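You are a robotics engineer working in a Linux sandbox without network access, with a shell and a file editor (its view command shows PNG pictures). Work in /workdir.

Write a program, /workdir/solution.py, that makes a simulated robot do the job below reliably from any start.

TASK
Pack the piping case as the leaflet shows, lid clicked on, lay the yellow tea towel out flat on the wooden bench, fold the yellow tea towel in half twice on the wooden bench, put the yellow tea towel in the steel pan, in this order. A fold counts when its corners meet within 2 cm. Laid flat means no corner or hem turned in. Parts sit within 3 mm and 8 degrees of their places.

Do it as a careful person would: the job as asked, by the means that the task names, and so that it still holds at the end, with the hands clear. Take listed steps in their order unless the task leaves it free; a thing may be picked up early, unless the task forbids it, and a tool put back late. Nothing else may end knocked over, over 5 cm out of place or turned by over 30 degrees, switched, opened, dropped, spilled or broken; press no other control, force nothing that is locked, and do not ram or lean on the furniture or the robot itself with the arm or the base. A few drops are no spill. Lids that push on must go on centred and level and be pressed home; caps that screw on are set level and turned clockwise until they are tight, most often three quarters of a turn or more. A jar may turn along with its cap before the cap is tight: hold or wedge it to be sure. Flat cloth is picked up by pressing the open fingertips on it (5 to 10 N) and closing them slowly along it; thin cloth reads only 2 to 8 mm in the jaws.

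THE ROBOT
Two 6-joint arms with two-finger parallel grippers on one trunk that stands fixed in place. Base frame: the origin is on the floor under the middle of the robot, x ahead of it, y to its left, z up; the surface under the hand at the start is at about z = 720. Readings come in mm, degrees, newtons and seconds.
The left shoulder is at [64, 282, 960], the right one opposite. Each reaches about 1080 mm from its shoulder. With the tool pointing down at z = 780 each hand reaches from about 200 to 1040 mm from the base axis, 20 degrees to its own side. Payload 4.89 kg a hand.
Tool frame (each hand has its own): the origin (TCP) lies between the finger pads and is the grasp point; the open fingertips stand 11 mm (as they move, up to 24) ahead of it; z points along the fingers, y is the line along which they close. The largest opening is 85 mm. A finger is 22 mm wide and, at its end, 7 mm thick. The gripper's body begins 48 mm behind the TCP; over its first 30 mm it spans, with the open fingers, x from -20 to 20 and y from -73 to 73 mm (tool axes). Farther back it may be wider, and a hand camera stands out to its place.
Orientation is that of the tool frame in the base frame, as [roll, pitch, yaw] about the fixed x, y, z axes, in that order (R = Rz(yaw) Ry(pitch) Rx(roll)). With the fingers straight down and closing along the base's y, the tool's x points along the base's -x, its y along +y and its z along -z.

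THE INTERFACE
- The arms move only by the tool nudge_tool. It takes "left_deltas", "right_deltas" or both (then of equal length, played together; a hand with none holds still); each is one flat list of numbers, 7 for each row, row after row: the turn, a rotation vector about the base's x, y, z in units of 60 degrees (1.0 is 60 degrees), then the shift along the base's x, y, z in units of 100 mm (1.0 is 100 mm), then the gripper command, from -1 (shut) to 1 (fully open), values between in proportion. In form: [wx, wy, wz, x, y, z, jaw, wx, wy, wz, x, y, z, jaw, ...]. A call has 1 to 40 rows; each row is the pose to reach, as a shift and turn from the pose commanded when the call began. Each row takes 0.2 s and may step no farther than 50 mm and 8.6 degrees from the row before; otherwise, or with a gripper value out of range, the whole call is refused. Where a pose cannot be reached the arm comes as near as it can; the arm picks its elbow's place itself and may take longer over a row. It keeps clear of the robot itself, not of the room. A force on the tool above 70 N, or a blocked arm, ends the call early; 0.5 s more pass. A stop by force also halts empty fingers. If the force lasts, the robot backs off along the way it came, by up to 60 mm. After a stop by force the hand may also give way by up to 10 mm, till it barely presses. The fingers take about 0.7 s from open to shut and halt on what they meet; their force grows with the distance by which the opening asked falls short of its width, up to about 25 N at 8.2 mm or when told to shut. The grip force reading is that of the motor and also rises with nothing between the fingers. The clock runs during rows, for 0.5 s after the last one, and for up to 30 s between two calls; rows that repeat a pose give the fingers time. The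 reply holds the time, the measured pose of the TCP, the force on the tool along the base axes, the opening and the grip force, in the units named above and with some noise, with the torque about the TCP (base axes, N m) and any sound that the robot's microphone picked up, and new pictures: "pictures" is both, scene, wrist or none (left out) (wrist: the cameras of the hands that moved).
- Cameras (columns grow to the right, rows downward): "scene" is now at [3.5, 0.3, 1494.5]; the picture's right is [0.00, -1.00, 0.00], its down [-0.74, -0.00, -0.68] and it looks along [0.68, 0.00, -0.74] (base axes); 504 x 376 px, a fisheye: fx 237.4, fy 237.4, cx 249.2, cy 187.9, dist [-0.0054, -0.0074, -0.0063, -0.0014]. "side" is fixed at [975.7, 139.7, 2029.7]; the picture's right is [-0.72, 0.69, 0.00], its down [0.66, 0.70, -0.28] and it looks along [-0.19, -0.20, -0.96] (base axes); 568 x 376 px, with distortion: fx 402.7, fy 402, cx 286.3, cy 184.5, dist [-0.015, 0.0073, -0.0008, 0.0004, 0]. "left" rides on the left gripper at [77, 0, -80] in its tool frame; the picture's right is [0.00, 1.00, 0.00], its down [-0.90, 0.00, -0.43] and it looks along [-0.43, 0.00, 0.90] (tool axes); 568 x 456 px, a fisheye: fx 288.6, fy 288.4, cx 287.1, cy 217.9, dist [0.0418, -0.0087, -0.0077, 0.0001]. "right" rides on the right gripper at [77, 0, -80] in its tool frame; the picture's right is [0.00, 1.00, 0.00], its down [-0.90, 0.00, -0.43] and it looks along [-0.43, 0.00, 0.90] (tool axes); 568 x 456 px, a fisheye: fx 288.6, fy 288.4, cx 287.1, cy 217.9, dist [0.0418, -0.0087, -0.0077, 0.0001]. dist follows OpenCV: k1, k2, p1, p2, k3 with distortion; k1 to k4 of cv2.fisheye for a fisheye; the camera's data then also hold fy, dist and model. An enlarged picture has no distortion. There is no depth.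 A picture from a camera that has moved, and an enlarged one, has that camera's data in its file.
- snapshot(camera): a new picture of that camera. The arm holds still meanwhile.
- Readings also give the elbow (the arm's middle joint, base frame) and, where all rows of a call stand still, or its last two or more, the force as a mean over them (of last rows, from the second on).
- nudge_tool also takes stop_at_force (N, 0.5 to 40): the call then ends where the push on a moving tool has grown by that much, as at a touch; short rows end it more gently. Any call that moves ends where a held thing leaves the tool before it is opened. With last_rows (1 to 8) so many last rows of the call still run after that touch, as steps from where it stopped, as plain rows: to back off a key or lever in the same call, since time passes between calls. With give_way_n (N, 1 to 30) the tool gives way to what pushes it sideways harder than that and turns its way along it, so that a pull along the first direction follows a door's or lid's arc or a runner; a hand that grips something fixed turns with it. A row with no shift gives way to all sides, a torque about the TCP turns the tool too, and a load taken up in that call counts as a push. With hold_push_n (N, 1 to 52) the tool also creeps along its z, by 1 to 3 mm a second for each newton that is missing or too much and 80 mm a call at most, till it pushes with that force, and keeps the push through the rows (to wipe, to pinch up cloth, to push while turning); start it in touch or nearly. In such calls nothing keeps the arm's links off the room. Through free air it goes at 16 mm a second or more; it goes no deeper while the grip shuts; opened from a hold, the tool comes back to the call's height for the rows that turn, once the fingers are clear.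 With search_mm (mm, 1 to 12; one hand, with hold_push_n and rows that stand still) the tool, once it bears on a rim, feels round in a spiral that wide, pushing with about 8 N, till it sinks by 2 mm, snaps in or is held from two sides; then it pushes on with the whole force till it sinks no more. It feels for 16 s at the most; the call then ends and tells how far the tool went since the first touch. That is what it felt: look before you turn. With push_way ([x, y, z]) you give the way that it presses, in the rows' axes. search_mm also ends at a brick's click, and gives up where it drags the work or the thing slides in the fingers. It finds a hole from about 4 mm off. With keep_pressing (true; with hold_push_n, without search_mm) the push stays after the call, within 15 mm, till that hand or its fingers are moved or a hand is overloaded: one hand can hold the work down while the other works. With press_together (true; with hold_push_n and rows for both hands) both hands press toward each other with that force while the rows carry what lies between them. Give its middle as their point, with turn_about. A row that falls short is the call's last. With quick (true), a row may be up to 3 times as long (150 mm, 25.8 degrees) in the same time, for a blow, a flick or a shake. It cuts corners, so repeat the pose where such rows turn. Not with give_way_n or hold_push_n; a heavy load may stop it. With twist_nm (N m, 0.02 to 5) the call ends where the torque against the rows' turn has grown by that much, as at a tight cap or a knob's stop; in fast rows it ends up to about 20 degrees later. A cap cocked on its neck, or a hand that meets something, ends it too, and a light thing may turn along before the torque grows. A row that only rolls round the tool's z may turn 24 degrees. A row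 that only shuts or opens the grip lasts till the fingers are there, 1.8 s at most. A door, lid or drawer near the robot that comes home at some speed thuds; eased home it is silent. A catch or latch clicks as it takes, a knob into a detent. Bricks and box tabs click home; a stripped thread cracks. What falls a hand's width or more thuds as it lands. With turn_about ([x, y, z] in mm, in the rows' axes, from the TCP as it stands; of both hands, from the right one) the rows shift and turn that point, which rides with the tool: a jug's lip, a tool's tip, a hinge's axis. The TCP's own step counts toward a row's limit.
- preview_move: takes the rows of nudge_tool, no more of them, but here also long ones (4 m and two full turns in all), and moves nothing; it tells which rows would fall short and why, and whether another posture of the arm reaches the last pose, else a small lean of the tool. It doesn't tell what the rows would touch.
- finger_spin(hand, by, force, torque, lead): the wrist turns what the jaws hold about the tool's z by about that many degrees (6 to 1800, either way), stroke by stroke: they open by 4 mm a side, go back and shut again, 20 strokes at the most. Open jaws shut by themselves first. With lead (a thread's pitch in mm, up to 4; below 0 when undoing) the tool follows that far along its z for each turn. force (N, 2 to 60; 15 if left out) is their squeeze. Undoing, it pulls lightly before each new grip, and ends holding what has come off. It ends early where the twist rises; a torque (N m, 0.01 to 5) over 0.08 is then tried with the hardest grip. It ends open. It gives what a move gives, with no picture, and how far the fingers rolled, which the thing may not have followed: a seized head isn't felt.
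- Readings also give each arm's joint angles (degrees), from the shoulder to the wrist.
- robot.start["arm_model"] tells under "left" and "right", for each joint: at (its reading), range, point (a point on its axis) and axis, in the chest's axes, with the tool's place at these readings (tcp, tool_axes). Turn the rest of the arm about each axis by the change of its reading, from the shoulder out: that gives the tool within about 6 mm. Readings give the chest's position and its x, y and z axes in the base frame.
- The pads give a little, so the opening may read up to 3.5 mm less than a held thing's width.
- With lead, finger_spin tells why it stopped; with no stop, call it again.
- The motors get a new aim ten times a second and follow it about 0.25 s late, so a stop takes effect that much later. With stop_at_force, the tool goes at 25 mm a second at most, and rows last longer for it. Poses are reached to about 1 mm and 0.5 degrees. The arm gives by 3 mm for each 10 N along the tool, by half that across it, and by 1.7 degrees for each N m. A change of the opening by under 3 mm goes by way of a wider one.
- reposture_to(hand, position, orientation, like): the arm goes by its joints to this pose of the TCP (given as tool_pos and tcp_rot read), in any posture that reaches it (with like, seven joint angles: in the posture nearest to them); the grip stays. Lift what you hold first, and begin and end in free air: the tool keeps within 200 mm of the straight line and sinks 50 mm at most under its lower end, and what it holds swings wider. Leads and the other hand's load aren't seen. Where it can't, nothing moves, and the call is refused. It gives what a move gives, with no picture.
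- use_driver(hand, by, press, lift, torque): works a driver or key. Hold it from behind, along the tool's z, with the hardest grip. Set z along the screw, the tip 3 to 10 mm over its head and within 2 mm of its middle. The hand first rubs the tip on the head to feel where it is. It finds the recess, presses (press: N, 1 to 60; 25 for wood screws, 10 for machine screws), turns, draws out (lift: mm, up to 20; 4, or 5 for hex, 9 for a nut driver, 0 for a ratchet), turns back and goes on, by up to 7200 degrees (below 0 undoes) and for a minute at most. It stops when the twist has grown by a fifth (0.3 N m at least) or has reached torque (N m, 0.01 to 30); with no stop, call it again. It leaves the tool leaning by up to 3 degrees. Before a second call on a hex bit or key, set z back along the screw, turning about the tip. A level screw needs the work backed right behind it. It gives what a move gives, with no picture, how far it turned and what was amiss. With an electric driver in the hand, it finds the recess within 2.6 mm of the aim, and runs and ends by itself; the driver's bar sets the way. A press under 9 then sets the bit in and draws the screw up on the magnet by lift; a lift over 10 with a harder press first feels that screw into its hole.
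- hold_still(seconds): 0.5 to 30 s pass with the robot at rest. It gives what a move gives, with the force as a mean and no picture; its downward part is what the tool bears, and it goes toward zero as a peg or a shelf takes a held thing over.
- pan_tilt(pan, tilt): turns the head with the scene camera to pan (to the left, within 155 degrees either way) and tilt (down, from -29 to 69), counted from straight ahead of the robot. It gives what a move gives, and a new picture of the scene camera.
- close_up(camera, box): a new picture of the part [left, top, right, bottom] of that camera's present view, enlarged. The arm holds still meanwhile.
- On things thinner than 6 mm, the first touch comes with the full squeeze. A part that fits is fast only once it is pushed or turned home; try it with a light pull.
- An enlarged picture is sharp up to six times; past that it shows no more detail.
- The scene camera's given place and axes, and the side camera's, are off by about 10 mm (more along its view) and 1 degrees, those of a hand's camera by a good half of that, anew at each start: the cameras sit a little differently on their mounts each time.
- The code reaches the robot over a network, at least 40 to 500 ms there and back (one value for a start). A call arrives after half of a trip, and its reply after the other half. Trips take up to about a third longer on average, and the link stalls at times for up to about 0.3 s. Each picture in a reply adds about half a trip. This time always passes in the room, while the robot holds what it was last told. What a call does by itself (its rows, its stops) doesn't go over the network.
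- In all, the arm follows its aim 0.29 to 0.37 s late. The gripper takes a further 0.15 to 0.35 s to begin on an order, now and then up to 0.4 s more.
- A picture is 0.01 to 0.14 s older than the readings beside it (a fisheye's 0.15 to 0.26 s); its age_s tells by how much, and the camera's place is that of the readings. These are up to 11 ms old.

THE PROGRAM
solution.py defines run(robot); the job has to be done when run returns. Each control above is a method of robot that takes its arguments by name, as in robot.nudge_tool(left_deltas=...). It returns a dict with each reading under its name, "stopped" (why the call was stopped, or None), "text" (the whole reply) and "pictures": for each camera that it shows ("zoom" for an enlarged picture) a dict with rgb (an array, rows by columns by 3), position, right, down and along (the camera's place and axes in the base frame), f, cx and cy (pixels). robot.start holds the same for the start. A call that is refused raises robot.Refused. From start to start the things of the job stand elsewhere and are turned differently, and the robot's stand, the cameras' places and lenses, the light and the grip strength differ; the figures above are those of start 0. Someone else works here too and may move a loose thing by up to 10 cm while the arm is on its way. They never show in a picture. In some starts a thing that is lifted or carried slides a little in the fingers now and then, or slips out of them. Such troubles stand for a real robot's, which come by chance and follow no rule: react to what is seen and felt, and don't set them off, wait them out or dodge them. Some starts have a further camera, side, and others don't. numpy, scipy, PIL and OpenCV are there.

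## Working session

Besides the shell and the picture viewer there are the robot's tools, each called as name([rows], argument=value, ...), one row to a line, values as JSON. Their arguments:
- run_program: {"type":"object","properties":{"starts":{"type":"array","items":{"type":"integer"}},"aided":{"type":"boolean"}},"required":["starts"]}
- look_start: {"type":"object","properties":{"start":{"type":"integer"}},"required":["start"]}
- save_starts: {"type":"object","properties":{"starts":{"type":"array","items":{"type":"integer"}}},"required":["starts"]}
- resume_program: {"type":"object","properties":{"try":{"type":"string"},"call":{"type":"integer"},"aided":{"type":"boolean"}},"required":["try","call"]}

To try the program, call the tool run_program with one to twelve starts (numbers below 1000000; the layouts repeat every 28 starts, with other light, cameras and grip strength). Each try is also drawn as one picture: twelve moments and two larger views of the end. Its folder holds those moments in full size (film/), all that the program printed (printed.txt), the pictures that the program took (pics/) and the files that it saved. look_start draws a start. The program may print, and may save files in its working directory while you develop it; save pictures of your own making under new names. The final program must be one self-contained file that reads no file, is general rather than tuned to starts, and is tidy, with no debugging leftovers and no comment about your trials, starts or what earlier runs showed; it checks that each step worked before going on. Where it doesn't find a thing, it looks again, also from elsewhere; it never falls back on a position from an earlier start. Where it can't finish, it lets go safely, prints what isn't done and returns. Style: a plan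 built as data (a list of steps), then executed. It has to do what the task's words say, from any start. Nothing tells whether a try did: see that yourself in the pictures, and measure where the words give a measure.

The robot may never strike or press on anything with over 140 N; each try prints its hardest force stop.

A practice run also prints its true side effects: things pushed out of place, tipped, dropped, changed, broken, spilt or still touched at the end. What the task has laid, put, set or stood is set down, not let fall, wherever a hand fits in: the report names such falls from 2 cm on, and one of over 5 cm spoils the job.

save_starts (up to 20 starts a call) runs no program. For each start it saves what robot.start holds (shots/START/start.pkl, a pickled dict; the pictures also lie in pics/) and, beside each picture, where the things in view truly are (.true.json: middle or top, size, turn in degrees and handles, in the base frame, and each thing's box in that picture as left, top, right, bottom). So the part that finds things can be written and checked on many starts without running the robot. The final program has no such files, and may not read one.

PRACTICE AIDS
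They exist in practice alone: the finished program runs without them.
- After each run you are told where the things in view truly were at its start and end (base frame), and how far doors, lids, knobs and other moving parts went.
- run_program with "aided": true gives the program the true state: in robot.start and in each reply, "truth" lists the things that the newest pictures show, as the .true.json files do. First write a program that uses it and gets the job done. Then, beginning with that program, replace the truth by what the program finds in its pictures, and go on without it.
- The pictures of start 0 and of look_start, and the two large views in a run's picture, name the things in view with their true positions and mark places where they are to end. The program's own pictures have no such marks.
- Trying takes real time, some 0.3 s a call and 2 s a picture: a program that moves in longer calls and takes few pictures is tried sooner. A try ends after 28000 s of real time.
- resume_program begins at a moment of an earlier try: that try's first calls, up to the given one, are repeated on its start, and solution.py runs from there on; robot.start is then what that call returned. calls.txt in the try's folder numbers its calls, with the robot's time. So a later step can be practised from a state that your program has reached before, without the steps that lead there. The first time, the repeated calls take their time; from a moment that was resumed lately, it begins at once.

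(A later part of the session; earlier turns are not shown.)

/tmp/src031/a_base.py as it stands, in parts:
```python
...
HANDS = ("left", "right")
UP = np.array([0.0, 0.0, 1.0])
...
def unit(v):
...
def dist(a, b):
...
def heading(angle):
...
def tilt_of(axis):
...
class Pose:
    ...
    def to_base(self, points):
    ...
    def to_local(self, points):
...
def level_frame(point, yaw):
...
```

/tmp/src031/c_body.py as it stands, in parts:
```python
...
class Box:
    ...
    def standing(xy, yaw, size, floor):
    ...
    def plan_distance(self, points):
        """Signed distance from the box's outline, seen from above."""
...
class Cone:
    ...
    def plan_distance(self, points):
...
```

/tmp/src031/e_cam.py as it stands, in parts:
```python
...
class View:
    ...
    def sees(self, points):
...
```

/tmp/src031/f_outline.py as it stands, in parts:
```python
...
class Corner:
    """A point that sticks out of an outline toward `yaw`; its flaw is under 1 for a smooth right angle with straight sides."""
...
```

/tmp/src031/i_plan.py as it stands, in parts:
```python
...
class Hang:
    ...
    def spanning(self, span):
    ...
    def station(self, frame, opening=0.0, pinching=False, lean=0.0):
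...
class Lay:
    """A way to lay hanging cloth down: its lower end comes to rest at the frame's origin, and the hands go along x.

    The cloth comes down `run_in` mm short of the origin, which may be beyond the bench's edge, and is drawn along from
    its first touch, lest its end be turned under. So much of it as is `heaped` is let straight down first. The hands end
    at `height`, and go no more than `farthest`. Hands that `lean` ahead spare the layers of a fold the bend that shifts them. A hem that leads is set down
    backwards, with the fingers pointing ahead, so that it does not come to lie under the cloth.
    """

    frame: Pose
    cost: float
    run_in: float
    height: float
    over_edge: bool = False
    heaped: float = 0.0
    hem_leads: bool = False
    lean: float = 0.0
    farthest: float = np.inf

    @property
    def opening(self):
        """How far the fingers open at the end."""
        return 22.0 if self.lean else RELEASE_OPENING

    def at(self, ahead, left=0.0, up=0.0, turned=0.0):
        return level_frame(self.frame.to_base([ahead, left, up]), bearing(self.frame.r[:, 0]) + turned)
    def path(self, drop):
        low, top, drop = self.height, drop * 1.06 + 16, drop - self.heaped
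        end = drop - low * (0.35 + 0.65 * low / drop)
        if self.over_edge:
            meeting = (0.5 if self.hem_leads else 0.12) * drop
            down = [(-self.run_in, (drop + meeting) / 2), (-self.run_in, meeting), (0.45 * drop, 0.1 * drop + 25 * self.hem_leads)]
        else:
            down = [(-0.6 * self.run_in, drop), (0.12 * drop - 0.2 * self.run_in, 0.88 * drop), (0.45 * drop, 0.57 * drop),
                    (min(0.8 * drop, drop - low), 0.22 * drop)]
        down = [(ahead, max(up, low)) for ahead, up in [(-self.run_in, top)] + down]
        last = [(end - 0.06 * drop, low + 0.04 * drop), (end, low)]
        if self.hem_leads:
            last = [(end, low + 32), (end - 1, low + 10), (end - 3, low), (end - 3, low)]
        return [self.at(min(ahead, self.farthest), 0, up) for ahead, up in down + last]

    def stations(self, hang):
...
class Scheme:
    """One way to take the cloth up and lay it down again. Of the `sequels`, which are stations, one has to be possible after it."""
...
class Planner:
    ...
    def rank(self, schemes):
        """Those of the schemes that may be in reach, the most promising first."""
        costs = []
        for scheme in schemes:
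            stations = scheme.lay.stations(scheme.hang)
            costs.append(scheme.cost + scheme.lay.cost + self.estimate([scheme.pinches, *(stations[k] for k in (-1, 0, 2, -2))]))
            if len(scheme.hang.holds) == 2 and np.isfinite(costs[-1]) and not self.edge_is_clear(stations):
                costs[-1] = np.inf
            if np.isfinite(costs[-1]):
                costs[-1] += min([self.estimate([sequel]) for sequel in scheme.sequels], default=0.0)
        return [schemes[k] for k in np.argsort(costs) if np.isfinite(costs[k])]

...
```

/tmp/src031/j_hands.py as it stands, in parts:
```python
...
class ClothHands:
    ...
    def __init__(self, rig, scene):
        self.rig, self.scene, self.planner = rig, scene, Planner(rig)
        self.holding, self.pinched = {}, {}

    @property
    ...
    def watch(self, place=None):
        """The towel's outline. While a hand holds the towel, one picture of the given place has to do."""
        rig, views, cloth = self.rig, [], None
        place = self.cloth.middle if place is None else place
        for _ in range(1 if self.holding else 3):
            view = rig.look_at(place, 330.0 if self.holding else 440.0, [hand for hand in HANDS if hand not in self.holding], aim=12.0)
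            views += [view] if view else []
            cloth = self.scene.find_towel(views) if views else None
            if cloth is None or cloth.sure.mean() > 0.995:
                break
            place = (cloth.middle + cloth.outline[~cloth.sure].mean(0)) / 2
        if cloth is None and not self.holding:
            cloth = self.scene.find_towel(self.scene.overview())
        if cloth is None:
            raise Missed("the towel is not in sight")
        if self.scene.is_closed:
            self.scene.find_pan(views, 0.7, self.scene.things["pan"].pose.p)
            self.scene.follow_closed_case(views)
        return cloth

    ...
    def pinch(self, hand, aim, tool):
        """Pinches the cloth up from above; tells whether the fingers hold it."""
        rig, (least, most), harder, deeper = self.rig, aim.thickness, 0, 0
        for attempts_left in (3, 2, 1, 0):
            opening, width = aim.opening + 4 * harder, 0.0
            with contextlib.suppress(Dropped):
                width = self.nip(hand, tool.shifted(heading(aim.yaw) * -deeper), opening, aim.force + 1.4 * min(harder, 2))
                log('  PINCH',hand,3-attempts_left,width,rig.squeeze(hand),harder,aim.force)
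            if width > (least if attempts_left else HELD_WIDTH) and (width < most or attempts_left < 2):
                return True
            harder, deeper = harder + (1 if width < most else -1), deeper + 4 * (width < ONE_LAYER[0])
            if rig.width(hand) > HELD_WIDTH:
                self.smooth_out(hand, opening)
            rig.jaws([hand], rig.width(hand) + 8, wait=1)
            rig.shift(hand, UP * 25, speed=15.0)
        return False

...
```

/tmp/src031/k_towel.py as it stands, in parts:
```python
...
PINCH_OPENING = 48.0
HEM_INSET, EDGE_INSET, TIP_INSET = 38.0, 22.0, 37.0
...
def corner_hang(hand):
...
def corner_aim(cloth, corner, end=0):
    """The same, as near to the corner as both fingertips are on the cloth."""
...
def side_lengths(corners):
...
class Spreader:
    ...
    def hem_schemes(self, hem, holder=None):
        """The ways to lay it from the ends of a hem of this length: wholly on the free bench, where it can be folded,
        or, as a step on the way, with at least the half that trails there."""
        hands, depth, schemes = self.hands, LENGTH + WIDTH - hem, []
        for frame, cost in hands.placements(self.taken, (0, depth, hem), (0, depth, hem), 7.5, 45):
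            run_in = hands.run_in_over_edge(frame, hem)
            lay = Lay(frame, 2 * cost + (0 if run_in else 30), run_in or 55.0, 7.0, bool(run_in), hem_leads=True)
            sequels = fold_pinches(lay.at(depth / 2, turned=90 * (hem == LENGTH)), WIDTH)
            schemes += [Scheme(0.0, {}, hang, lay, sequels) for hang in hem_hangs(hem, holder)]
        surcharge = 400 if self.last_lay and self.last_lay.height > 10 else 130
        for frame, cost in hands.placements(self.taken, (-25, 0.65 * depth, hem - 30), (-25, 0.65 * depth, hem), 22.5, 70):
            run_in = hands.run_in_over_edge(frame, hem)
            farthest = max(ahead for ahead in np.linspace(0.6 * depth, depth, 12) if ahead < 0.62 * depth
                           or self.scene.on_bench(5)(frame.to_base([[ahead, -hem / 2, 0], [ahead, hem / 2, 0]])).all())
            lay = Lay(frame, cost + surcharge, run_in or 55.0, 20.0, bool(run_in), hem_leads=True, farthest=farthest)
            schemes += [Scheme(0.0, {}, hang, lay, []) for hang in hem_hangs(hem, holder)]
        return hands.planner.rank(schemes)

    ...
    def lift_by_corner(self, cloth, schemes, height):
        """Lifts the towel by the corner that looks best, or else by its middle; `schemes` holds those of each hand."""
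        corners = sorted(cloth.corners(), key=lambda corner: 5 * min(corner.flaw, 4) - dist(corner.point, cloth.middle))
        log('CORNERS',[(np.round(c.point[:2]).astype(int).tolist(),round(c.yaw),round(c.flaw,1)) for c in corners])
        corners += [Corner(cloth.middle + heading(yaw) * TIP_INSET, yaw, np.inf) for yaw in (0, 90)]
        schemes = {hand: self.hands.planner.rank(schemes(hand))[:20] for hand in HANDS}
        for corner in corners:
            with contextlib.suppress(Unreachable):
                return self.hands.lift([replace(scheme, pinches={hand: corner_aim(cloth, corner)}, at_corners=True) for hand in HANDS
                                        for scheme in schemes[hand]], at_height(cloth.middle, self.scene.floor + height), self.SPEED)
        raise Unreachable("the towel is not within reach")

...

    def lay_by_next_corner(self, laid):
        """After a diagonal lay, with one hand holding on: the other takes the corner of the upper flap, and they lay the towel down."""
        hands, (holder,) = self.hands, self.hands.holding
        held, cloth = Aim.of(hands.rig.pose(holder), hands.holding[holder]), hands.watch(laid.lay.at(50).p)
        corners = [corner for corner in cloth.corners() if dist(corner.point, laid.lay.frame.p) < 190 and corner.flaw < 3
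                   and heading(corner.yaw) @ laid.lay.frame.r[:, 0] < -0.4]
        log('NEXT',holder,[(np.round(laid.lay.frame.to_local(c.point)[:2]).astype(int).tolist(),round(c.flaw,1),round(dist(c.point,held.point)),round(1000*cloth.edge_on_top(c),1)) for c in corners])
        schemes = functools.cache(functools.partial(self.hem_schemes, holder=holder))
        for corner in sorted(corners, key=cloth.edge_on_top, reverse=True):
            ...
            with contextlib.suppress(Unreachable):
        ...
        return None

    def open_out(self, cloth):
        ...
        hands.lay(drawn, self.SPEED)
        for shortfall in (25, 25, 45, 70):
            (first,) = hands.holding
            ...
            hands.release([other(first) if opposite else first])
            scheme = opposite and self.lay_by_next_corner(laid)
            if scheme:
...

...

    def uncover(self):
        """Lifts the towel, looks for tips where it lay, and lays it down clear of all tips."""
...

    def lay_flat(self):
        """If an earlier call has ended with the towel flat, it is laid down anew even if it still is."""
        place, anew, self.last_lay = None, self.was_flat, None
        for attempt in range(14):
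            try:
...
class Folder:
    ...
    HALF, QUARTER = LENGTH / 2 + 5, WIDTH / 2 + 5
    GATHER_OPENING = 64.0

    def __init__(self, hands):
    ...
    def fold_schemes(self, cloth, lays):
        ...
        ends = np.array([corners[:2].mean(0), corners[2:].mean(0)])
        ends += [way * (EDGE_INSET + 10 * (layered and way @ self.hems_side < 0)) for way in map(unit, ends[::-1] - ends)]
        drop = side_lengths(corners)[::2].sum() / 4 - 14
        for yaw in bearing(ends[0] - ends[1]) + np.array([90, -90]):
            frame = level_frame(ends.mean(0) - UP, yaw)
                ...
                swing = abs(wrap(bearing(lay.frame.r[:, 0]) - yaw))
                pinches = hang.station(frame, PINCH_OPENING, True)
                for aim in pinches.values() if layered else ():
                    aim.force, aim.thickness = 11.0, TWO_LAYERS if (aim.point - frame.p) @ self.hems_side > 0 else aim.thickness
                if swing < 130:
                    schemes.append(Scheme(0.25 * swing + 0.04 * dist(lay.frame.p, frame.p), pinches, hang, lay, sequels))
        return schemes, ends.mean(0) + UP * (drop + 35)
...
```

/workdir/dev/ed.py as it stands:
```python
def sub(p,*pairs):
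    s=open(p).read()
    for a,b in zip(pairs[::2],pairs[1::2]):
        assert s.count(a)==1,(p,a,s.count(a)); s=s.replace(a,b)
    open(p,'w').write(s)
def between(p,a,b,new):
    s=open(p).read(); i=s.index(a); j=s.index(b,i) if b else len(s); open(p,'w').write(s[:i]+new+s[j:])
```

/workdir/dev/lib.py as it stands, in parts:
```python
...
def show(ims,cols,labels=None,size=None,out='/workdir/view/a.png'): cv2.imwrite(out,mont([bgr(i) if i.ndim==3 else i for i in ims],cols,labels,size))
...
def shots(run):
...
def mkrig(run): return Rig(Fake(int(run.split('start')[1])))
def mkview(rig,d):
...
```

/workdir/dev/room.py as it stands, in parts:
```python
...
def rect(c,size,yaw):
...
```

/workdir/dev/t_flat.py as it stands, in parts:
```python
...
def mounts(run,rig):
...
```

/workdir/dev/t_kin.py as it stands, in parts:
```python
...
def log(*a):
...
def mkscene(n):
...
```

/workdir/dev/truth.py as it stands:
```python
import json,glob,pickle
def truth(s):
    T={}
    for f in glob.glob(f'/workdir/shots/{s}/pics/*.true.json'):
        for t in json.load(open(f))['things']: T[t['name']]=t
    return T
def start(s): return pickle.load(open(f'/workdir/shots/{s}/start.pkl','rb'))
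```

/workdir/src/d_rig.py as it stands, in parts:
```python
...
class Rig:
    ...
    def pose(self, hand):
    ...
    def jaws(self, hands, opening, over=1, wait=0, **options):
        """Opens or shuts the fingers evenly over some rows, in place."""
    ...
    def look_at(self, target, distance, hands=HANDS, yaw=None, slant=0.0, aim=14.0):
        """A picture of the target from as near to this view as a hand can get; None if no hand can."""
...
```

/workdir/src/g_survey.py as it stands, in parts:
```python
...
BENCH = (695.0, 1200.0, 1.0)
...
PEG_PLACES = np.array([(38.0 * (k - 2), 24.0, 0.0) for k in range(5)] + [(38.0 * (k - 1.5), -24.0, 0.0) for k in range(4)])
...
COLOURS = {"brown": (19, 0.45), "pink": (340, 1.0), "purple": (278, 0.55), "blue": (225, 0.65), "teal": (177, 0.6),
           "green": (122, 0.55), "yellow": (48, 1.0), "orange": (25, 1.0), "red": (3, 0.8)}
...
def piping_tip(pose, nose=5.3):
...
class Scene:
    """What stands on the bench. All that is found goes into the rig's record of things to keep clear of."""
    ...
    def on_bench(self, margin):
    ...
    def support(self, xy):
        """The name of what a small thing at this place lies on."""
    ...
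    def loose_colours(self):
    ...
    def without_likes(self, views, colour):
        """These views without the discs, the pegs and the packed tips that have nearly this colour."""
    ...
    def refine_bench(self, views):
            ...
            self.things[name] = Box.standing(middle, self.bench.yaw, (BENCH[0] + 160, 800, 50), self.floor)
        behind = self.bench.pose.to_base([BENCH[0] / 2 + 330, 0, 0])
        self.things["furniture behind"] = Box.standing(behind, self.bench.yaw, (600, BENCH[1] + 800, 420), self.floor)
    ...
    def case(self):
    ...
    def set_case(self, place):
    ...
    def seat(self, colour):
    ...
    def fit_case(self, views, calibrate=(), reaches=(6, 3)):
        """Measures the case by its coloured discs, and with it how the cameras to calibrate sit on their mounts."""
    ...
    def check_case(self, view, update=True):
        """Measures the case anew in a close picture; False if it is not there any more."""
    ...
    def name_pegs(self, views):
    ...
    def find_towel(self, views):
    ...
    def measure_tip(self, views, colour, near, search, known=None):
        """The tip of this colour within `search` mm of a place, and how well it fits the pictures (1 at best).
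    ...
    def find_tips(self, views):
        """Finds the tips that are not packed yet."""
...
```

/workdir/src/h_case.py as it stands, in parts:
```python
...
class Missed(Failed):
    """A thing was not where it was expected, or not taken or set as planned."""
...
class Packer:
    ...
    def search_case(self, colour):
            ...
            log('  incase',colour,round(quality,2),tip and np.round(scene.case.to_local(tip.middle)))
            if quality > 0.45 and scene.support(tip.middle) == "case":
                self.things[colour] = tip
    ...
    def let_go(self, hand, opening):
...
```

```bash
cd /workdir && ls runs | grep 031; grep -n "MISSED\|=====\|seated\|PLAN" runs/031_start173/log.txt | cut -c1-160 | head -60; python - <<'EOF'
import sys; sys.argv=['x']
exec(open('/workdir/dev/t_kin.py').read())
for n in (27,26,22,0,7):
    rb,rig,sc,T=mkscene(n)
    print(n,sc.bench.pose.to_local([902,-538,1008])+[347.5,0,0], {k:(np.round(sc.bench.pose.to_local(v.get('centre',v.get('top')))+[347.5,0,0]).tolist(),v.get('size')) for k,v in T.items() if 'tip' not in k and k not in('wooden bench','piping case','case lid','towel pan','yellow tea towel')})
EOF
```

```text
031_start142
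031_start169
031_start171
031_start172
031_start173
031_start176
031_start179
031_start183
031_start184
031_start189
031_start194
031_start195
1:===== find the things of the job
34:===== put the brown tip on its peg
39:PLAN brown left 4 [ 0.  0. -1.] None None
60:  seated brown [-3.2 -2.1  5.7] 0.73 1.0
61:===== put the pink tip on its peg
64:PLAN pink left 12 [ 0.  0. -1.] [868.65698115 117.11536741 720.        ] -0.0
84:PLAN pink left 52 [ 0.54 -0.23 -0.81] [ 596.88967562 -105.74676855  720.        ] -70.0
105:PLAN pink left 6 [ 0.  0. -1.] None None
127:  seated pink [-1.1 -2.6  5.7] 0.68 1.0
128:===== put the purple tip on its peg
131:PLAN purple left 59 [-0.13 -0.48 -0.87] None None
148:MISSED Missed('the purple tip does not go on to its peg')
153:  seated purple [-2.  -1.8  5.8] 0.33 1.0
238:MISSED Missed('the purple tip is not in sight')
242:  seated purple [-2.2 -1.3  5.8] 0.31 1.0
337:MISSED Missed('the purple tip is not in sight')
341:  seated purple [-0.2 -1.7  5.8] 0.29 1.0
432:MISSED Missed('the purple tip is not in sight')
436:  seated purple [-1.1 -1.1  5.8] 0.31 1.0
542:MISSED Missed('the purple tip is not in sight')
546:  seated purple [-0.  -1.5  5.7] 0.27 1.0
655:MISSED Missed('the purple tip is not in sight')
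659:  seated purple [-1.3 -1.3  5.7] 0.29 1.0
766:MISSED Missed('the purple tip is not in sight')
770:  seated purple [-0.9 -2.4  5.7] 0.33 1.0
881:MISSED Missed('the purple tip is not in sight')
885:  seated purple [-0.2 -1.9  5.7] 0.29 1.0
994:MISSED Missed('the purple tip is not in sight')
998:  seated purple [-0.9 -2.2  5.7] 0.29 1.0
1101:MISSED Missed('the purple tip is not in sight')
27 [ 628.5 -148.   288.5] {'black pastry board': ([316.0, 350.0, 4.0], [220.0, 240.0, 8.0]), 'piping case leaflet': ([568.0, 133.0, 134.0], [420.0, 193.0, 265.0])}
26 [628.5 -48.  288.5] {'black pastry board': ([314.0, 335.0, 4.0], [220.0, 240.0, 8.0]), 'piping case leaflet': ([564.0, 57.0, 134.0], [420.0, 193.0, 265.0])}
22 [628.5  52.  288.5] {'black pastry board': ([314.0, 335.0, 4.0], [220.0, 240.0, 8.0])}
0 [ 428.5 -448.   288.5] {'steel pan': ([194.0, -312.0, 20.0], [215.0, 275.0, 40.0]), 'black pastry board': ([314.0, 335.0, 4.0], [220.0, 240.0, 8.0])}
7 [  34.3 -478.7  288.5] {'black pastry board': ([314.0, 334.0, 4.0], [220.0, 240.0, 8.0]), 'piping case leaflet': ([553.0, 106.0, 134.0], [420.0, 193.0, 265.0])}
```

```bash
cd /workdir && grep -n "902\.\|force on\|blocked" runs/031_start195/log.txt | cut -c1-220 | head -12; ls shots/27/pics shots/26/pics; python - <<'EOF'
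import sys; sys.argv=['x']
exec(open('/workdir/dev/lib.py').read())
ims=[]
for n in (27,26,22,0):
    for c in ('scene','side'):
        p=start(n)['pictures'].get(c)
        if p: ims.append(p['rgb'])
show(ims,3,size=(568,376))
EOF
```

```text
189:#165 t386 r638 nudge  r28 [902.9, -538.2, 1008.1] F[-2.6, 0.4, 1.8] w84.7 g0.0 stopped in row 26 (right hand): the force on the tool passed stops so far:1, the hardest at 70 N
190:#166 t388 r640 nudge  r5 [917.1, -536.2, 1007.4] F[-2.5, 2.2, 3.0] w79.2 g0.4 stopped in row 4 (right hand): the force on the tool passed  stops so far:2, the hardest at 73 N
191:#167 t390 r643 nudge  r8 [909.0, -531.6, 991.2] F[-14.7, 1.8, 4.0] w83.6 g0.0 stopped in row 6 (right hand): the force on the tool passed  stops so far:3, the hardest at 73 N
192:#168 t394 r647 nudge  r16 [902.1, -479.8, 1021.5] F[0.1, -1.0, 0.6] w84.9 g0.0  stops so far:3, the hardest at 73 N
250:#220 t517 r843 nudge  r28 [918.5, -526.7, 1008.5] F[-3.6, 0.3, 1.9] w80.2 g0.0 stopped in row 27 (right hand): the force on the tool passed stops so far:4, the hardest at 100 N
251:#221 t519 r845 nudge  r8 [912.7, -527.8, 995.6] F[-3.0, 1.1, 0.8] w84.6 g0.1 stopped in row 5 (right hand): the force on the tool passed  stops so far:5, the hardest at 100 N
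310:#274 t643 r1035 nudge  r28 [906.1, -523.6, 1009.2] F[1.3, 0.0, 0.1] w85.1 g0.0 stopped in row 26 (right hand): the force on the tool passed stops so far:6, the hardest at 100 N
311:#275 t645 r1036 nudge  r8 [906.8, -525.2, 994.1] F[-11.9, 1.5, 2.2] w83.6 g0.0 stopped in row 6 (right hand): the force on the tool passed  stops so far:7, the hardest at 100 N
336:#296 t694 r1119 nudge  r28 [909.9, -519.2, 1012.3] F[-0.1, 1.5, 1.0] w85.1 g0.0 stopped in row 26 (right hand): the force on the tool passed stops so far:8, the hardest at 100 N
337:#297 t696 r1122 nudge  r8 [914.3, -517.9, 1003.0] F[-4.4, 0.7, 3.9] w85.1 g0.0 stopped in row 5 (right hand): the force on the tool passed  stops so far:9, the hardest at 100 N
420:#370 t870 r1390 nudge  r28 [917.2, -520.9, 1010.1] F[-2.6, 0.5, 6.1] w80.9 g0.5 stopped in row 27 (right hand): the force on the tool passed stops so far:10, the hardest at 104 N
421:#371 t872 r1392 nudge  r8 [904.0, -529.8, 980.7] F[-4.9, 0.2, -2.3] w85.1 g0.1 stopped in row 6 (right hand): the force on the tool passed  stops so far:11, the hardest at 104 N
shots/26/pics:
000_left.json
000_left.png
000_left.true.json
000_right.json
000_right.png
000_right.true.json
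000_scene.json
000_scene.png
000_scene.true.json
000_side.json
000_side.png
000_side.true.json

shots/27/pics:
000_left.json
000_left.png
000_left.true.json
000_right.json
000_right.png
000_right.true.json
000_scene.json
000_scene.png
000_scene.true.json
000_side.json
000_side.png
000_side.true.json
```

View /workdir/view/a.png

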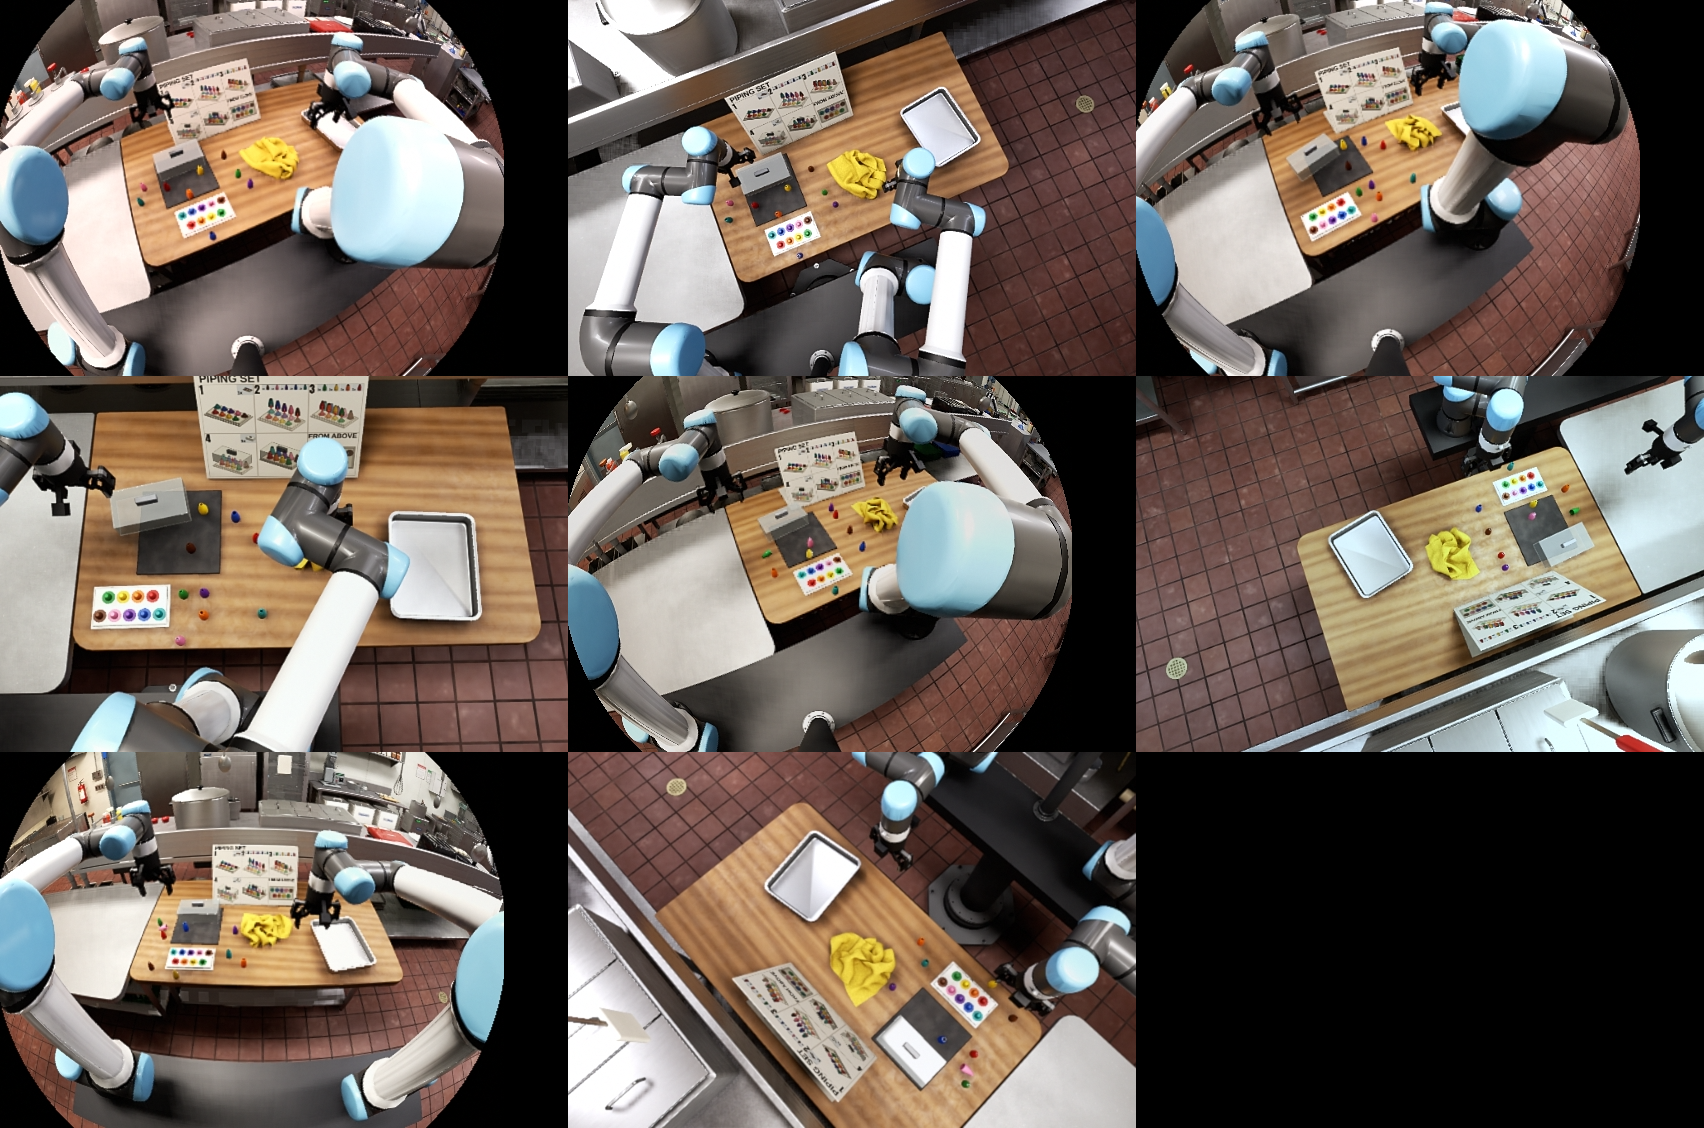

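```bash
cd /workdir && sed -i 's|behind = self.bench.pose.to_base(\[BENCH\[0\] / 2 + 330, 0, 0\])|behind = self.bench.pose.to_base([BENCH[0] / 2 + 270, 0, 0])|' src/g_survey.py && grep -n "behind" src/g_survey.py && cat > dev/t_incase.py <<'EOF'
import sys; _a=sys.argv; sys.argv=['x']
exec(open('/workdir/dev/t_kin.py').read())
def prep(run):
    n=int(run.split('start')[1]); rig=mkrig(run); sc=Scene(rig); S=shots(run); T={}
    for d in S: T.update(d['truth'])
    return n,rig,sc,S
for run in _a[1:]:
    n,rig,sc,S=prep(run); T=S[20]['truth']; t=T['piping case']; sc.set_case([*t['centre'][:2],t['yaw']])
    V=[(d,mkview(rig,d)) for d in S[6:14] if d['camera'] in HANDS]
    V=[v for d,v in V if dist(v.pose.p,sc.case.p)<380 and v.sees(sc.case.to_base(PEG_PLACES)).all()]
    sc.find_case if 0 else 0
    best=None
    for flip in (0,180):
        sc.set_case([*t['centre'][:2],t['yaw']+flip]); hands=tuple(h for h in HANDS if any(v.camera==h for v in V)); fit=sc.fit_case(V,hands,(17,12,8,5))
        if best is None or fit.agreement>best.agreement: best=fit
    sc.set_case(best.values[:3]); rig.mounts.update(zip(hands,best.values[3:].reshape(-1,6))); V=[mkview(rig,d) for d in S[6:14] if d['camera'] in HANDS]; sc.name_pegs([v for v in V if v.sees(sc.case.to_base(PEG_PLACES)).all()])
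    ims=[]; out=[]
    for d in S[14:]:
        if d['camera'] not in HANDS: continue
        P=np.array(d['pic']['position'])
        if not (200<dist(P,sc.case.p)<270 and unit(sc.case.p-P)[2]<-.9 and d['reading'][d['camera']+'_gripper_width']>80): continue
        v=mkview(rig,d); sc.packed=[]
        if not v.sees(sc.case.to_base(PEG_PLACES)).all(): continue
        for c in COLOURS:
            t=d['truth'].get(c+' piping tip') or next((x for k,x in d['truth'].items() if c in k and 'tip' in k),None)
            if t and dist(t['centre'][:2],sc.seat(c).p[:2])<5: sc.packed.append(c); sc.things[c]=piping_tip(sc.seat(c))
        if not sc.check_case(v): continue
        r=[]
        for c in sc.loose_colours():
            tip,q=sc.measure_tip(sc.without_likes([v],c),c,sc.case.p,100.)
            t=next((x for k,x in d['truth'].items() if c in k and 'tip' in k),None)
            if q>.2: r.append((c,round(q,2),sc.support(tip.middle),round(dist(tip.middle,t['centre']),1),round(tilt_of(tip.axis))))
        print(run,d['n'],len(sc.packed),r,flush=True); ims.append(v.rgb)
        if len(ims)>=4: break
    if ims and run==_a[1]: show(ims,2)
EOF
python dev/t_incase.py 031_start173 031_start195 031_start189 031_start179 031_start183 2>&1 | tail -30
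```

```text
149:        behind = self.bench.pose.to_base([BENCH[0] / 2 + 270, 0, 0])
150:        self.things["furniture behind"] = Box.standing(behind, self.bench.yaw, (600, BENCH[1] + 800, 420), self.floor)
031_start173 136 2 [('purple', np.float32(0.87), 'case', 1.1, 104), ('blue', np.float32(0.24), 'case', 270.1, 104), ('teal', np.float32(0.32), 'case', 111.7, 103), ('green', np.float32(0.36), 'case', 203.8, 103)]
031_start173 138 2 [('purple', np.float32(0.85), 'case', 1.2, 105), ('blue', np.float32(0.28), 'case', 271.2, 103), ('teal', np.float32(0.43), 'case', 97.5, 102), ('green', np.float32(0.31), 'case', 197.4, 103), ('yellow', np.float32(0.31), 'case', 117.3, 103), ('orange', np.float32(0.31), 'case', 295.0, 103)]
031_start173 160 2 [('purple', np.float32(0.87), 'case', 1.0, 102), ('blue', np.float32(0.24), 'case', 274.3, 103), ('teal', np.float32(0.3), 'case', 116.2, 103), ('green', np.float32(0.24), 'case', 206.8, 103), ('yellow', np.float32(0.31), 'case', 116.1, 103), ('orange', np.float32(0.31), 'case', 302.4, 103)]
031_start173 168 2 [('purple', np.float32(0.86), 'case', 1.3, 104), ('blue', np.float32(0.24), 'case', 270.2, 103), ('teal', np.float32(0.44), 'case', 97.3, 102), ('green', np.float32(0.38), 'case', 204.0, 103)]
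031_start195 58 1 [('pink', np.float32(0.22), 'case', 329.5, 103), ('blue', np.float32(0.79), 'bench', 1.1, 0), ('teal', np.float32(0.26), 'case', 190.0, 103), ('green', np.float32(0.24), 'case', 185.7, 103), ('yellow', np.float32(0.2), 'case', 153.4, 103), ('orange', np.float32(0.61), 'bench', 20.5, 103), ('red', np.float32(0.61), 'bench', 100.7, 104)]
031_start195 60 1 [('blue', np.float32(0.8), 'bench', 1.2, 0), ('teal', np.float32(0.35), 'case', 180.4, 102), ('orange', np.float32(0.61), 'bench', 19.0, 105), ('red', np.float32(0.63), 'bench', 99.3, 105)]
031_start195 80 1 [('pink', np.float32(0.45), 'case', 270.6, 0), ('blue', np.float32(0.79), 'bench', 1.1, 0), ('teal', np.float32(0.22), 'case', 206.1, 103), ('orange', np.float32(0.77), 'bench', 7.5, 0), ('red', np.float32(0.58), 'bench', 104.3, 0)]
031_start195 90 1 [('pink', np.float32(0.34), 'case', 270.4, 0), ('blue', np.float32(0.78), 'bench', 1.2, 0), ('teal', np.float32(0.27), 'case', 198.8, 103), ('green', np.float32(0.24), 'case', 181.0, 103), ('orange', np.float32(0.65), 'bench', 19.8, 102), ('red', np.float32(0.56), 'bench', 105.1, 104)]
031_start189 121 3 [('blue', np.float32(0.24), 'case', 167.0, 103), ('teal', np.float32(0.22), 'case', 163.8, 103), ('green', np.float32(0.22), 'case', 252.6, 103), ('yellow', np.float32(0.24), 'case', 312.3, 103), ('orange', np.float32(0.82), 'bench', 1.1, 98), ('red', np.float32(0.23), 'bench', 433.2, 102)]
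031_start189 123 3 [('blue', np.float32(0.29), 'case', 166.7, 103), ('teal', np.float32(0.29), 'case', 169.7, 103), ('orange', np.float32(0.83), 'bench', 1.2, 98), ('red', np.float32(0.23), 'bench', 428.1, 104)]
031_start189 139 3 [('blue', np.float32(0.26), 'case', 171.3, 103), ('teal', np.float32(0.24), 'case', 163.1, 103), ('green', np.float32(0.2), 'case', 252.3, 103), ('orange', np.float32(0.84), 'bench', 1.0, 98), ('red', np.float32(0.23), 'bench', 425.9, 104)]
031_start189 141 3 [('blue', np.float32(0.28), 'case', 169.5, 103), ('green', np.float32(0.2), 'case', 251.4, 103), ('orange', np.float32(0.83), 'bench', 1.0, 98), ('red', np.float32(0.25), 'bench', 419.8, 103)]
Traceback (most recent call last):
  File "/workdir/dev/t_incase.py", line 32, in <module>
    if q>.2: r.append((c,round(q,2),sc.support(tip.middle),round(dist(tip.middle,t['centre']),1),round(tilt_of(tip.axis))))
                                                                                 ~^^^^^^^^^^
TypeError: 'NoneType' object is not subscriptable
```

```bash
cd /workdir && cat > /tmp/e2.py <<'EOF'
exec(open('/workdir/dev/ed.py').read())
sub('src/h_case.py','if quality > 0.45 and scene.support','if quality > 0.55 and scene.support')
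P='src/i_plan.py'
sub(P,'''    at `height`, and go no more than `farthest`. Hands that `lean` ahead spare the layers of a fold the bend that shifts them. A hem that leads is set down
    backwards, with the fingers pointing ahead, so that it does not come to lie under the cloth.
''','''    at `height`; where that is beyond the bench, they turn `back_to` a place on it. Hands that `lean` ahead spare the layers
    of a fold the bend that shifts them. A hem that leads is set down backwards, with the fingers pointing ahead, so that
    it does not come to lie under the cloth.
''','    farthest: float = np.inf','    back_to: float = None',
'''        return [self.at(min(ahead, self.farthest), 0, up) for ahead, up in down + last]''',
'''        if self.back_to is not None:
            last += [((end + self.back_to) / 2, low + 25), (self.back_to, low)]
        return [self.at(ahead, 0, up) for ahead, up in down + last]''',
'''*(stations[k] for k in (-1, 0, 2, -2))]))''','''*(stations[k] for k in (-1, 0, 2, -3))]))''')
K='src/k_towel.py'
sub(K,'''            farthest = max(ahead for ahead in np.linspace(0.6 * depth, depth, 12) if ahead < 0.62 * depth
                           or self.scene.on_bench(5)(frame.to_base([[ahead, -hem / 2, 0], [ahead, hem / 2, 0]])).all())
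            lay = Lay(frame, cost + surcharge, run_in or 55.0, 20.0, bool(run_in), hem_leads=True, farthest=farthest)
''','''            aheads = np.linspace(0.3 * depth, depth, 15)
            inside = -self.scene.bench.plan_distance(frame.to_base([[[x, -hem / 2, 0], [x, hem / 2, 0]] for x in aheads])).max(1)
            back_to = None if inside[-1] > 5 else aheads[inside > 45].max(initial=aheads[0])
            lay = Lay(frame, cost + surcharge, run_in or 55.0, 20.0, bool(run_in), hem_leads=back_to is None, back_to=back_to)
''',
'''    def lay_by_next_corner(self, laid):
        """After a diagonal lay, with one hand holding on: the other takes the corner of the upper flap, and they lay the towel down."""''',
'''    def lay_by_next_corner(self, laid, lenient):
        """After a diagonal lay, with one hand holding on: the other takes the corner of the upper flap, and they lay the towel down."""''',
'''< 190 and corner.flaw < 3
                   and heading''','''< 190 + 70 * lenient
                   and corner.flaw < 3 + 3 * lenient and heading''',
'''        for shortfall in (25, 25, 45, 70):''','''        for shortfall, lenient in ((25, False), (25, True), (45, True), (70, True)):''',
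'self.lay_by_next_corner(laid)','self.lay_by_next_corner(laid, lenient)',
'for attempt in range(14):','for attempt in range(20):',
'''        corners += [Corner(cloth.middle + heading(yaw) * TIP_INSET, yaw, np.inf) for yaw in (0, 90)]
''','''        corners += [Corner(cloth.middle + heading(yaw) * TIP_INSET, yaw, np.inf) for yaw in (0, 90)]
        corners = [corner for corner in corners if all(dist(corner_aim(cloth, corner).point, lump) > 55 for lump in self.hands.lumps)]
''',
'''        ends += [way * (EDGE_INSET + 10 * (layered and way @ self.hems_side < 0)) for way in map(unit, ends[::-1] - ends)]
''','''        ends += [way * (EDGE_INSET - (10 * np.sign(way @ self.hems_side) if layered else 0)) for way in map(unit, ends[::-1] - ends)]
''',
'''                pinches = hang.station(frame, PINCH_OPENING, True)
''','''                pinches = hang.station(frame, self.LAYERS_OPENING if layered else PINCH_OPENING, True)
''',
'aim.force, aim.thickness = 11.0,','aim.force, aim.thickness = self.LAYERS_FORCE,',
'''Scheme(0.25 * swing + 0.04 * dist(lay.frame.p, frame.p), pinches, hang, lay, sequels))''',
'''Scheme(0.25 * swing + 0.04 * dist(lay.frame.p, frame.p), pinches, hang.spanning(hang.span - 16 * layered), lay, sequels))''',
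'''        drop = side_lengths(corners)[::2].sum() / 4 - 14
''','''        drop = side_lengths(corners)[::2].sum() / 4 - (self.LAYERS_OPENING if layered else PINCH_OPENING) / 2 + 10
''',
'''    GATHER_OPENING = 64.0
''','''    LAYERS_OPENING, LAYERS_FORCE, GATHER_OPENING = 64.0, 15.0, 64.0
''')
between(K,'    def uncover(self):','    def lay_flat(self):','''    def look_under(self):
        scene, cloth = self.scene, self.hands.watch()
        places = [level_frame(cloth.middle + heading(yaw) * 230 + UP * 60, yaw) for yaw in range(0, 360, 30)]
        lays = [Lay(frame, 0.0, 0.0, 300.0, heaped=100.0) for frame in places if scene.bench.plan_distance(frame.p) < -40
                and min(scene.things[name].plan_distance(frame.p) for name in ("leaflet", "lid")) > 110]
        self.lift_by_corner(cloth, lambda hand: [Scheme(0.0, {}, corner_hang(hand), lay, []) for lay in lays], 520.0)
        view = self.hands.rig.look_at(cloth.middle, 380.0, [hand for hand in HANDS if hand not in self.hands.holding])
        if view:
            known = dict(scene.things)
            scene.find_towel([view])
            scene.find_tips([view])
            scene.things.update(known)

    def uncover(self):
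        """Lifts the towel, looks for tips where it lay, and lays it down clear of all tips."""
        for _ in range(5):
            try:
                self.look_under()
                break
            except (Missed, Dropped) as trouble:
                log('TROUBLE',repr(trouble))
            finally:
                self.let_go()
        self.hands.lumps.clear()
        self.hands.watch(self.scene.bench.pose.to_base([-110, 0, 0]))

''')
J='src/j_hands.py'
sub(J,'''        self.holding, self.pinched = {}, {}
''','''        self.holding, self.pinched, self.lumps = {}, {}, []
''','''            raise Missed("the towel is not in sight")''','''            raise (Missed if self.holding else Failed)("the towel is not in sight")''',
'''        """Pinches the cloth up from above; tells whether the fingers hold it."""''',
'''        """Pinches the cloth up from above; tells whether the fingers hold it. A lump in it, which may be a tip, is left alone."""''',
'''            if width > (least if attempts_left''','''            if width > 17 and not self.scene.is_closed:
                self.lumps.append(aim.point)
                rig.jaws([hand], opening, over=2, wait=1)
                return False
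            if width > (least if attempts_left''')
EOF
python /tmp/e2.py && python dev/build.py rec obs && python dev/lint.py; cat dev/kinall.sh; sed -n 45,140p dev/t_kin.py; grep -n "plan_distance" -A6 src/c_body.py | head -30
```

```text
3193 lines
unused box_around
#!/bin/bash
# usage: [OPT=-L] kinall.sh N...
export OMP_NUM_THREADS=1 OPENBLAS_NUM_THREADS=1
cd /workdir; printf '%s\n' "$@" | xargs -P2 -n1 timeout 150 python dev/t_kin.py $OPT 2>&1 | tr -d "'," | cut -c1-260 | sort -n
    sc.things['board']=Box.standing(F.to_base([314,335,0]),yaw,BOARD,720)
    foot=level_frame(F.to_base([448,70,0]),yaw); face=foot.r@turn([0,1,0],27); sl=265/math.cos(math.radians(27))
    sc.things['leaflet']=Box(Pose(foot.p+face@[10,0,sl/2],face),np.array([20.,480,sl])); sc.things["leaflet's back"]=Box.standing(foot.to_base([158,0,0]),yaw,(70,480,265),720)
    for nm,sd in (('fl',1),('fr',-1)): sc.things[nm]=Box.standing(sc.bench.pose.to_base([0,sd*1005,0]),yaw,(855,800,50),720)
    for h in HANDS:
        Q=rig.resting_pose(h); rb.r[h+'_tool_pos']=Q.p.tolist(); rb.r[h+'_tcp_rot']=Rotation.from_matrix(Q.r).as_euler('xyz',degrees=True).tolist()
    rig.reading=rb.r
    return rb,rig,sc,T
def mkcloth(sc,polys):
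    sh=sc.area(2.0); sh.frame.p[2]=722; m=np.zeros(sh.shape,np.uint8)
    for P in polys: cv2.fillPoly(m,[np.int32(sh.to_pixels(np.array(P))*16)],1,shift=4)
    sc.things['towel']=Cloth(sh,m>0,np.ones(sh.shape,bool),[]); return sc.things['towel']
Cloth.roughness=Cloth.bluntness=lambda *a:1.0
ClothHands.holds_all=lambda *a:True; Folder.pan_has_moved=lambda *a:"-M" in sys.argv
Cloth.edge_on_top=lambda s,c:0.006*((c.point[1]>s.middle[1])==('-L' in sys.argv))
def trial(n):
    rb,rig,sc,T=mkscene(n); H=ClothHands(rig,sc); sp=Spreader(H); fo=Folder(H); state={}
    t=T['yellow tea towel']; c=at_height(t['centre'],722); A=at_height(t['own_corners'][3],722); fr=level_frame(A,bearing(c-A))
    state['polys']=[c+circle(95),fr.to_base([(0,0,0),(90,90,0),(90,-90,0)])]; mkcloth(sc,state['polys'])
    rig.look=lambda cam:'view'; sc.find_towel=lambda v:mkcloth(sc,state['polys']); sc.find_pan=lambda v:True
    H.displacement=lambda *a:np.zeros(3)
    ost=H.stretch
    def stretch(l): rb.span=470 if l>460 else (384 if H.span>300 else 281); ost(l)
    H.stretch=stretch; olay=H.lay
    def lay(s,speed):
        olay(s,speed); F=s.lay.frame; d=s.hang.drop
        rect=lambda a,b,w:F.to_base([(a,-w/2,0),(b,-w/2,0),(b,w/2,0),(a,w/2,0)])
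        if d>450: P=[F.to_base([(0,0,0),(70,70,0),(350,90,0),(350,-90,0),(70,-70,0)])]
        elif d>340: P=[rect(0,418 if s.lay.height<10 else 300,318)]
        elif d==261: P=[rect(0,318 if s.lay.height<10 else 230,418)]
        elif d==232: P=[F.to_base([(0,69*k,0),(225,240*k,0),(225,-230*k,0)]) for k in (1,-1)]
        elif len(s.hang.holds)==2: P=[rect(0,d+15,318 if d>180 else 210)]
        else: P=[sc.things['pan'].pose.to_base([(-75,-100,0),(75,-100,0),(75,100,0),(-75,100,0)])]
        state['polys']=P
    H.lay=lay; t0=time.time(); res='OK'
    try:
        for f in (sp.lay_flat,fo.fold_once,fo.fold_twice,fo.put_in_pan): log('==',f.__name__); rb.layers={'fold_twice':1,'put_in_pan':2}.get(f.__name__,0); f()
    except Failed as e: res=repr(e)+' in '+f.__name__
    except Exception:
        import traceback; res=traceback.format_exc()[-500:]
    return f'{n} {res} cpu{time.time()-t0:.0f} move{rb.time:.0f} gap{rb.mingap:.0f} clear{rb.minclear:.0f} costs {[l.split()[1] for l in OUT if l.startswith("SCHEME")]} {[l for l in OUT if l.startswith(("TROUBLE","!!"))][:2]}'
for n in [int(a) for a in sys.argv[1:] if a.isdigit()]:
    OUT.clear(); print(trial(n),flush=True); open(f'/tmp/kin{n}.txt','w').write('\n'.join(OUT))
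25:    def plan_distance(self, points):
26-        """Signed distance from the box's outline, seen from above."""
27-        beyond = np.abs((np.asarray(points)[..., :2] - self.pose.p[:2]) @ self.pose.r[:2, :2]) - self.size[:2] / 2
28-        return np.linalg.norm(np.maximum(beyond, 0), axis=-1) + np.minimum(beyond.max(-1), 0)
29-
30-    def corners(self, margin=0.0):
31-        signs = np.array([[x, y, z] for x in (-1, 1) for y in (-1, 1) for z in (-1, 1)])
--
46:        return np.maximum(super().distance(points), -self.plan_distance(points) - 10)
47-
48-
49-@dataclass
50-class Cone:
51-    """A round thing, straight up to its shoulder and tapering from there; the pose is that of its foot."""
52-
--
75:    def plan_distance(self, points):
76-        spread = self.radius + self.height / 4 * np.linalg.norm(self.axis[:2])
77-        return np.linalg.norm(np.asarray(points)[..., :2] - self.middle[:2], axis=-1) - spread
78-
79-    def corners(self, margin=0.0):
80-        return self.pose.to_base(np.vstack([circle(self.radius + margin, -margin), circle(self.radius + margin, self.shoulder),
81-                                            circle(self.nose + margin, self.height + margin, 12)]))
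```

```bash
cd /workdir && python - <<'EOF'
exec(open('/workdir/dev/ed.py').read())
sub('dev/t_kin.py',"    for h in HANDS:\n        Q=rig.resting_pose","    sc.things['behind']=Box.standing(sc.bench.pose.to_base([BENCH[0]/2+270,0,0]),yaw,(600,2000,420),720)\n    for h in HANDS:\n        Q=rig.resting_pose")
sub('dev/t_kin.py',"P=[rect(0,d+15,318 if d>180 else 210)]","P=[rect(0,d+(15 if d>180 else 23),318 if d>180 else 210)]")
EOF
timeout 570 dev/kinall.sh $(seq 0 27)
```

```text
0 OK cpu38 move301 gap23 clear11 costs [45 49 187 90 81 147 10] []
1 OK cpu31 move254 gap14 clear9 costs [61 89 260 93 130 11] []
2 OK cpu24 move306 gap44 clear8 costs [42 107 273 196 157 215 11] []
3 OK cpu35 move293 gap18 clear11 costs [69 50 218 90 82 155 11] []
4 OK cpu31 move290 gap27 clear4 costs [35 51 215 129 97 229 4] ["!! close left 4 [lid] 4 [641. -97. 779.] 22.000000000000004"]
5 OK cpu28 move256 gap18 clear15 costs [61 33 216 78 80 11] []
6 OK cpu33 move246 gap17 clear18 costs [5 52 158 64 68 9] []
7 OK cpu30 move252 gap-1 clear10 costs [33 52 340 80 125 48] ["!! gap 7 8 10 [trial lay_flat release smooth_corner smooth_out]" "!! gap 7 0 1 [lay_flat release smooth_corner smooth_out jaws]"]
8 OK cpu32 move298 gap17 clear20 costs [73 51 235 119 86 207 11] []
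9 OK cpu32 move256 gap15 clear8 costs [31 79 171 141 136 8] []
10 OK cpu32 move304 gap23 clear11 costs [47 49 207 91 80 158 12] []
11 OK cpu29 move242 gap15 clear14 costs [15 42 167 78 68 9] []
12 OK cpu28 move297 gap18 clear11 costs [105 50 228 93 87 154 9] []
13 OK cpu22 move248 gap20 clear15 costs [33 49 179 95 67 10] []
14 OK cpu21 move257 gap18 clear8 costs [65 49 262 91 155 8] []
15 OK cpu22 move241 gap32 clear10 costs [58 32 171 82 68 11] []
16 OK cpu20 move247 gap25 clear10 costs [60 36 286 140 132 14] []
17 OK cpu29 move300 gap28 clear11 costs [47 60 182 90 87 146 11] []
18 OK cpu27 move301 gap24 clear11 costs [30 50 208 90 81 157 9] []
19 OK cpu27 move244 gap16 clear21 costs [24 24 170 89 68 9] []
20 OK cpu23 move253 gap11 clear10 costs [39 49 221 81 169 9] []
21 OK cpu19 move253 gap23 clear12 costs [30 65 194 139 312 72] []
23 OK cpu22 move253 gap14 clear11 costs [69 56 220 102 131 12] []
24 OK cpu26 move250 gap19 clear17 costs [52 26 223 97 84 9] []
25 OK cpu31 move259 gap16 clear8 costs [27 51 163 103 144 9] []
26 OK cpu23 move250 gap16 clear18 costs [34 127 263 127 158 31] []
27 OK cpu31 move244 gap15 clear15 costs [0 66 232 152 229 4] []
```

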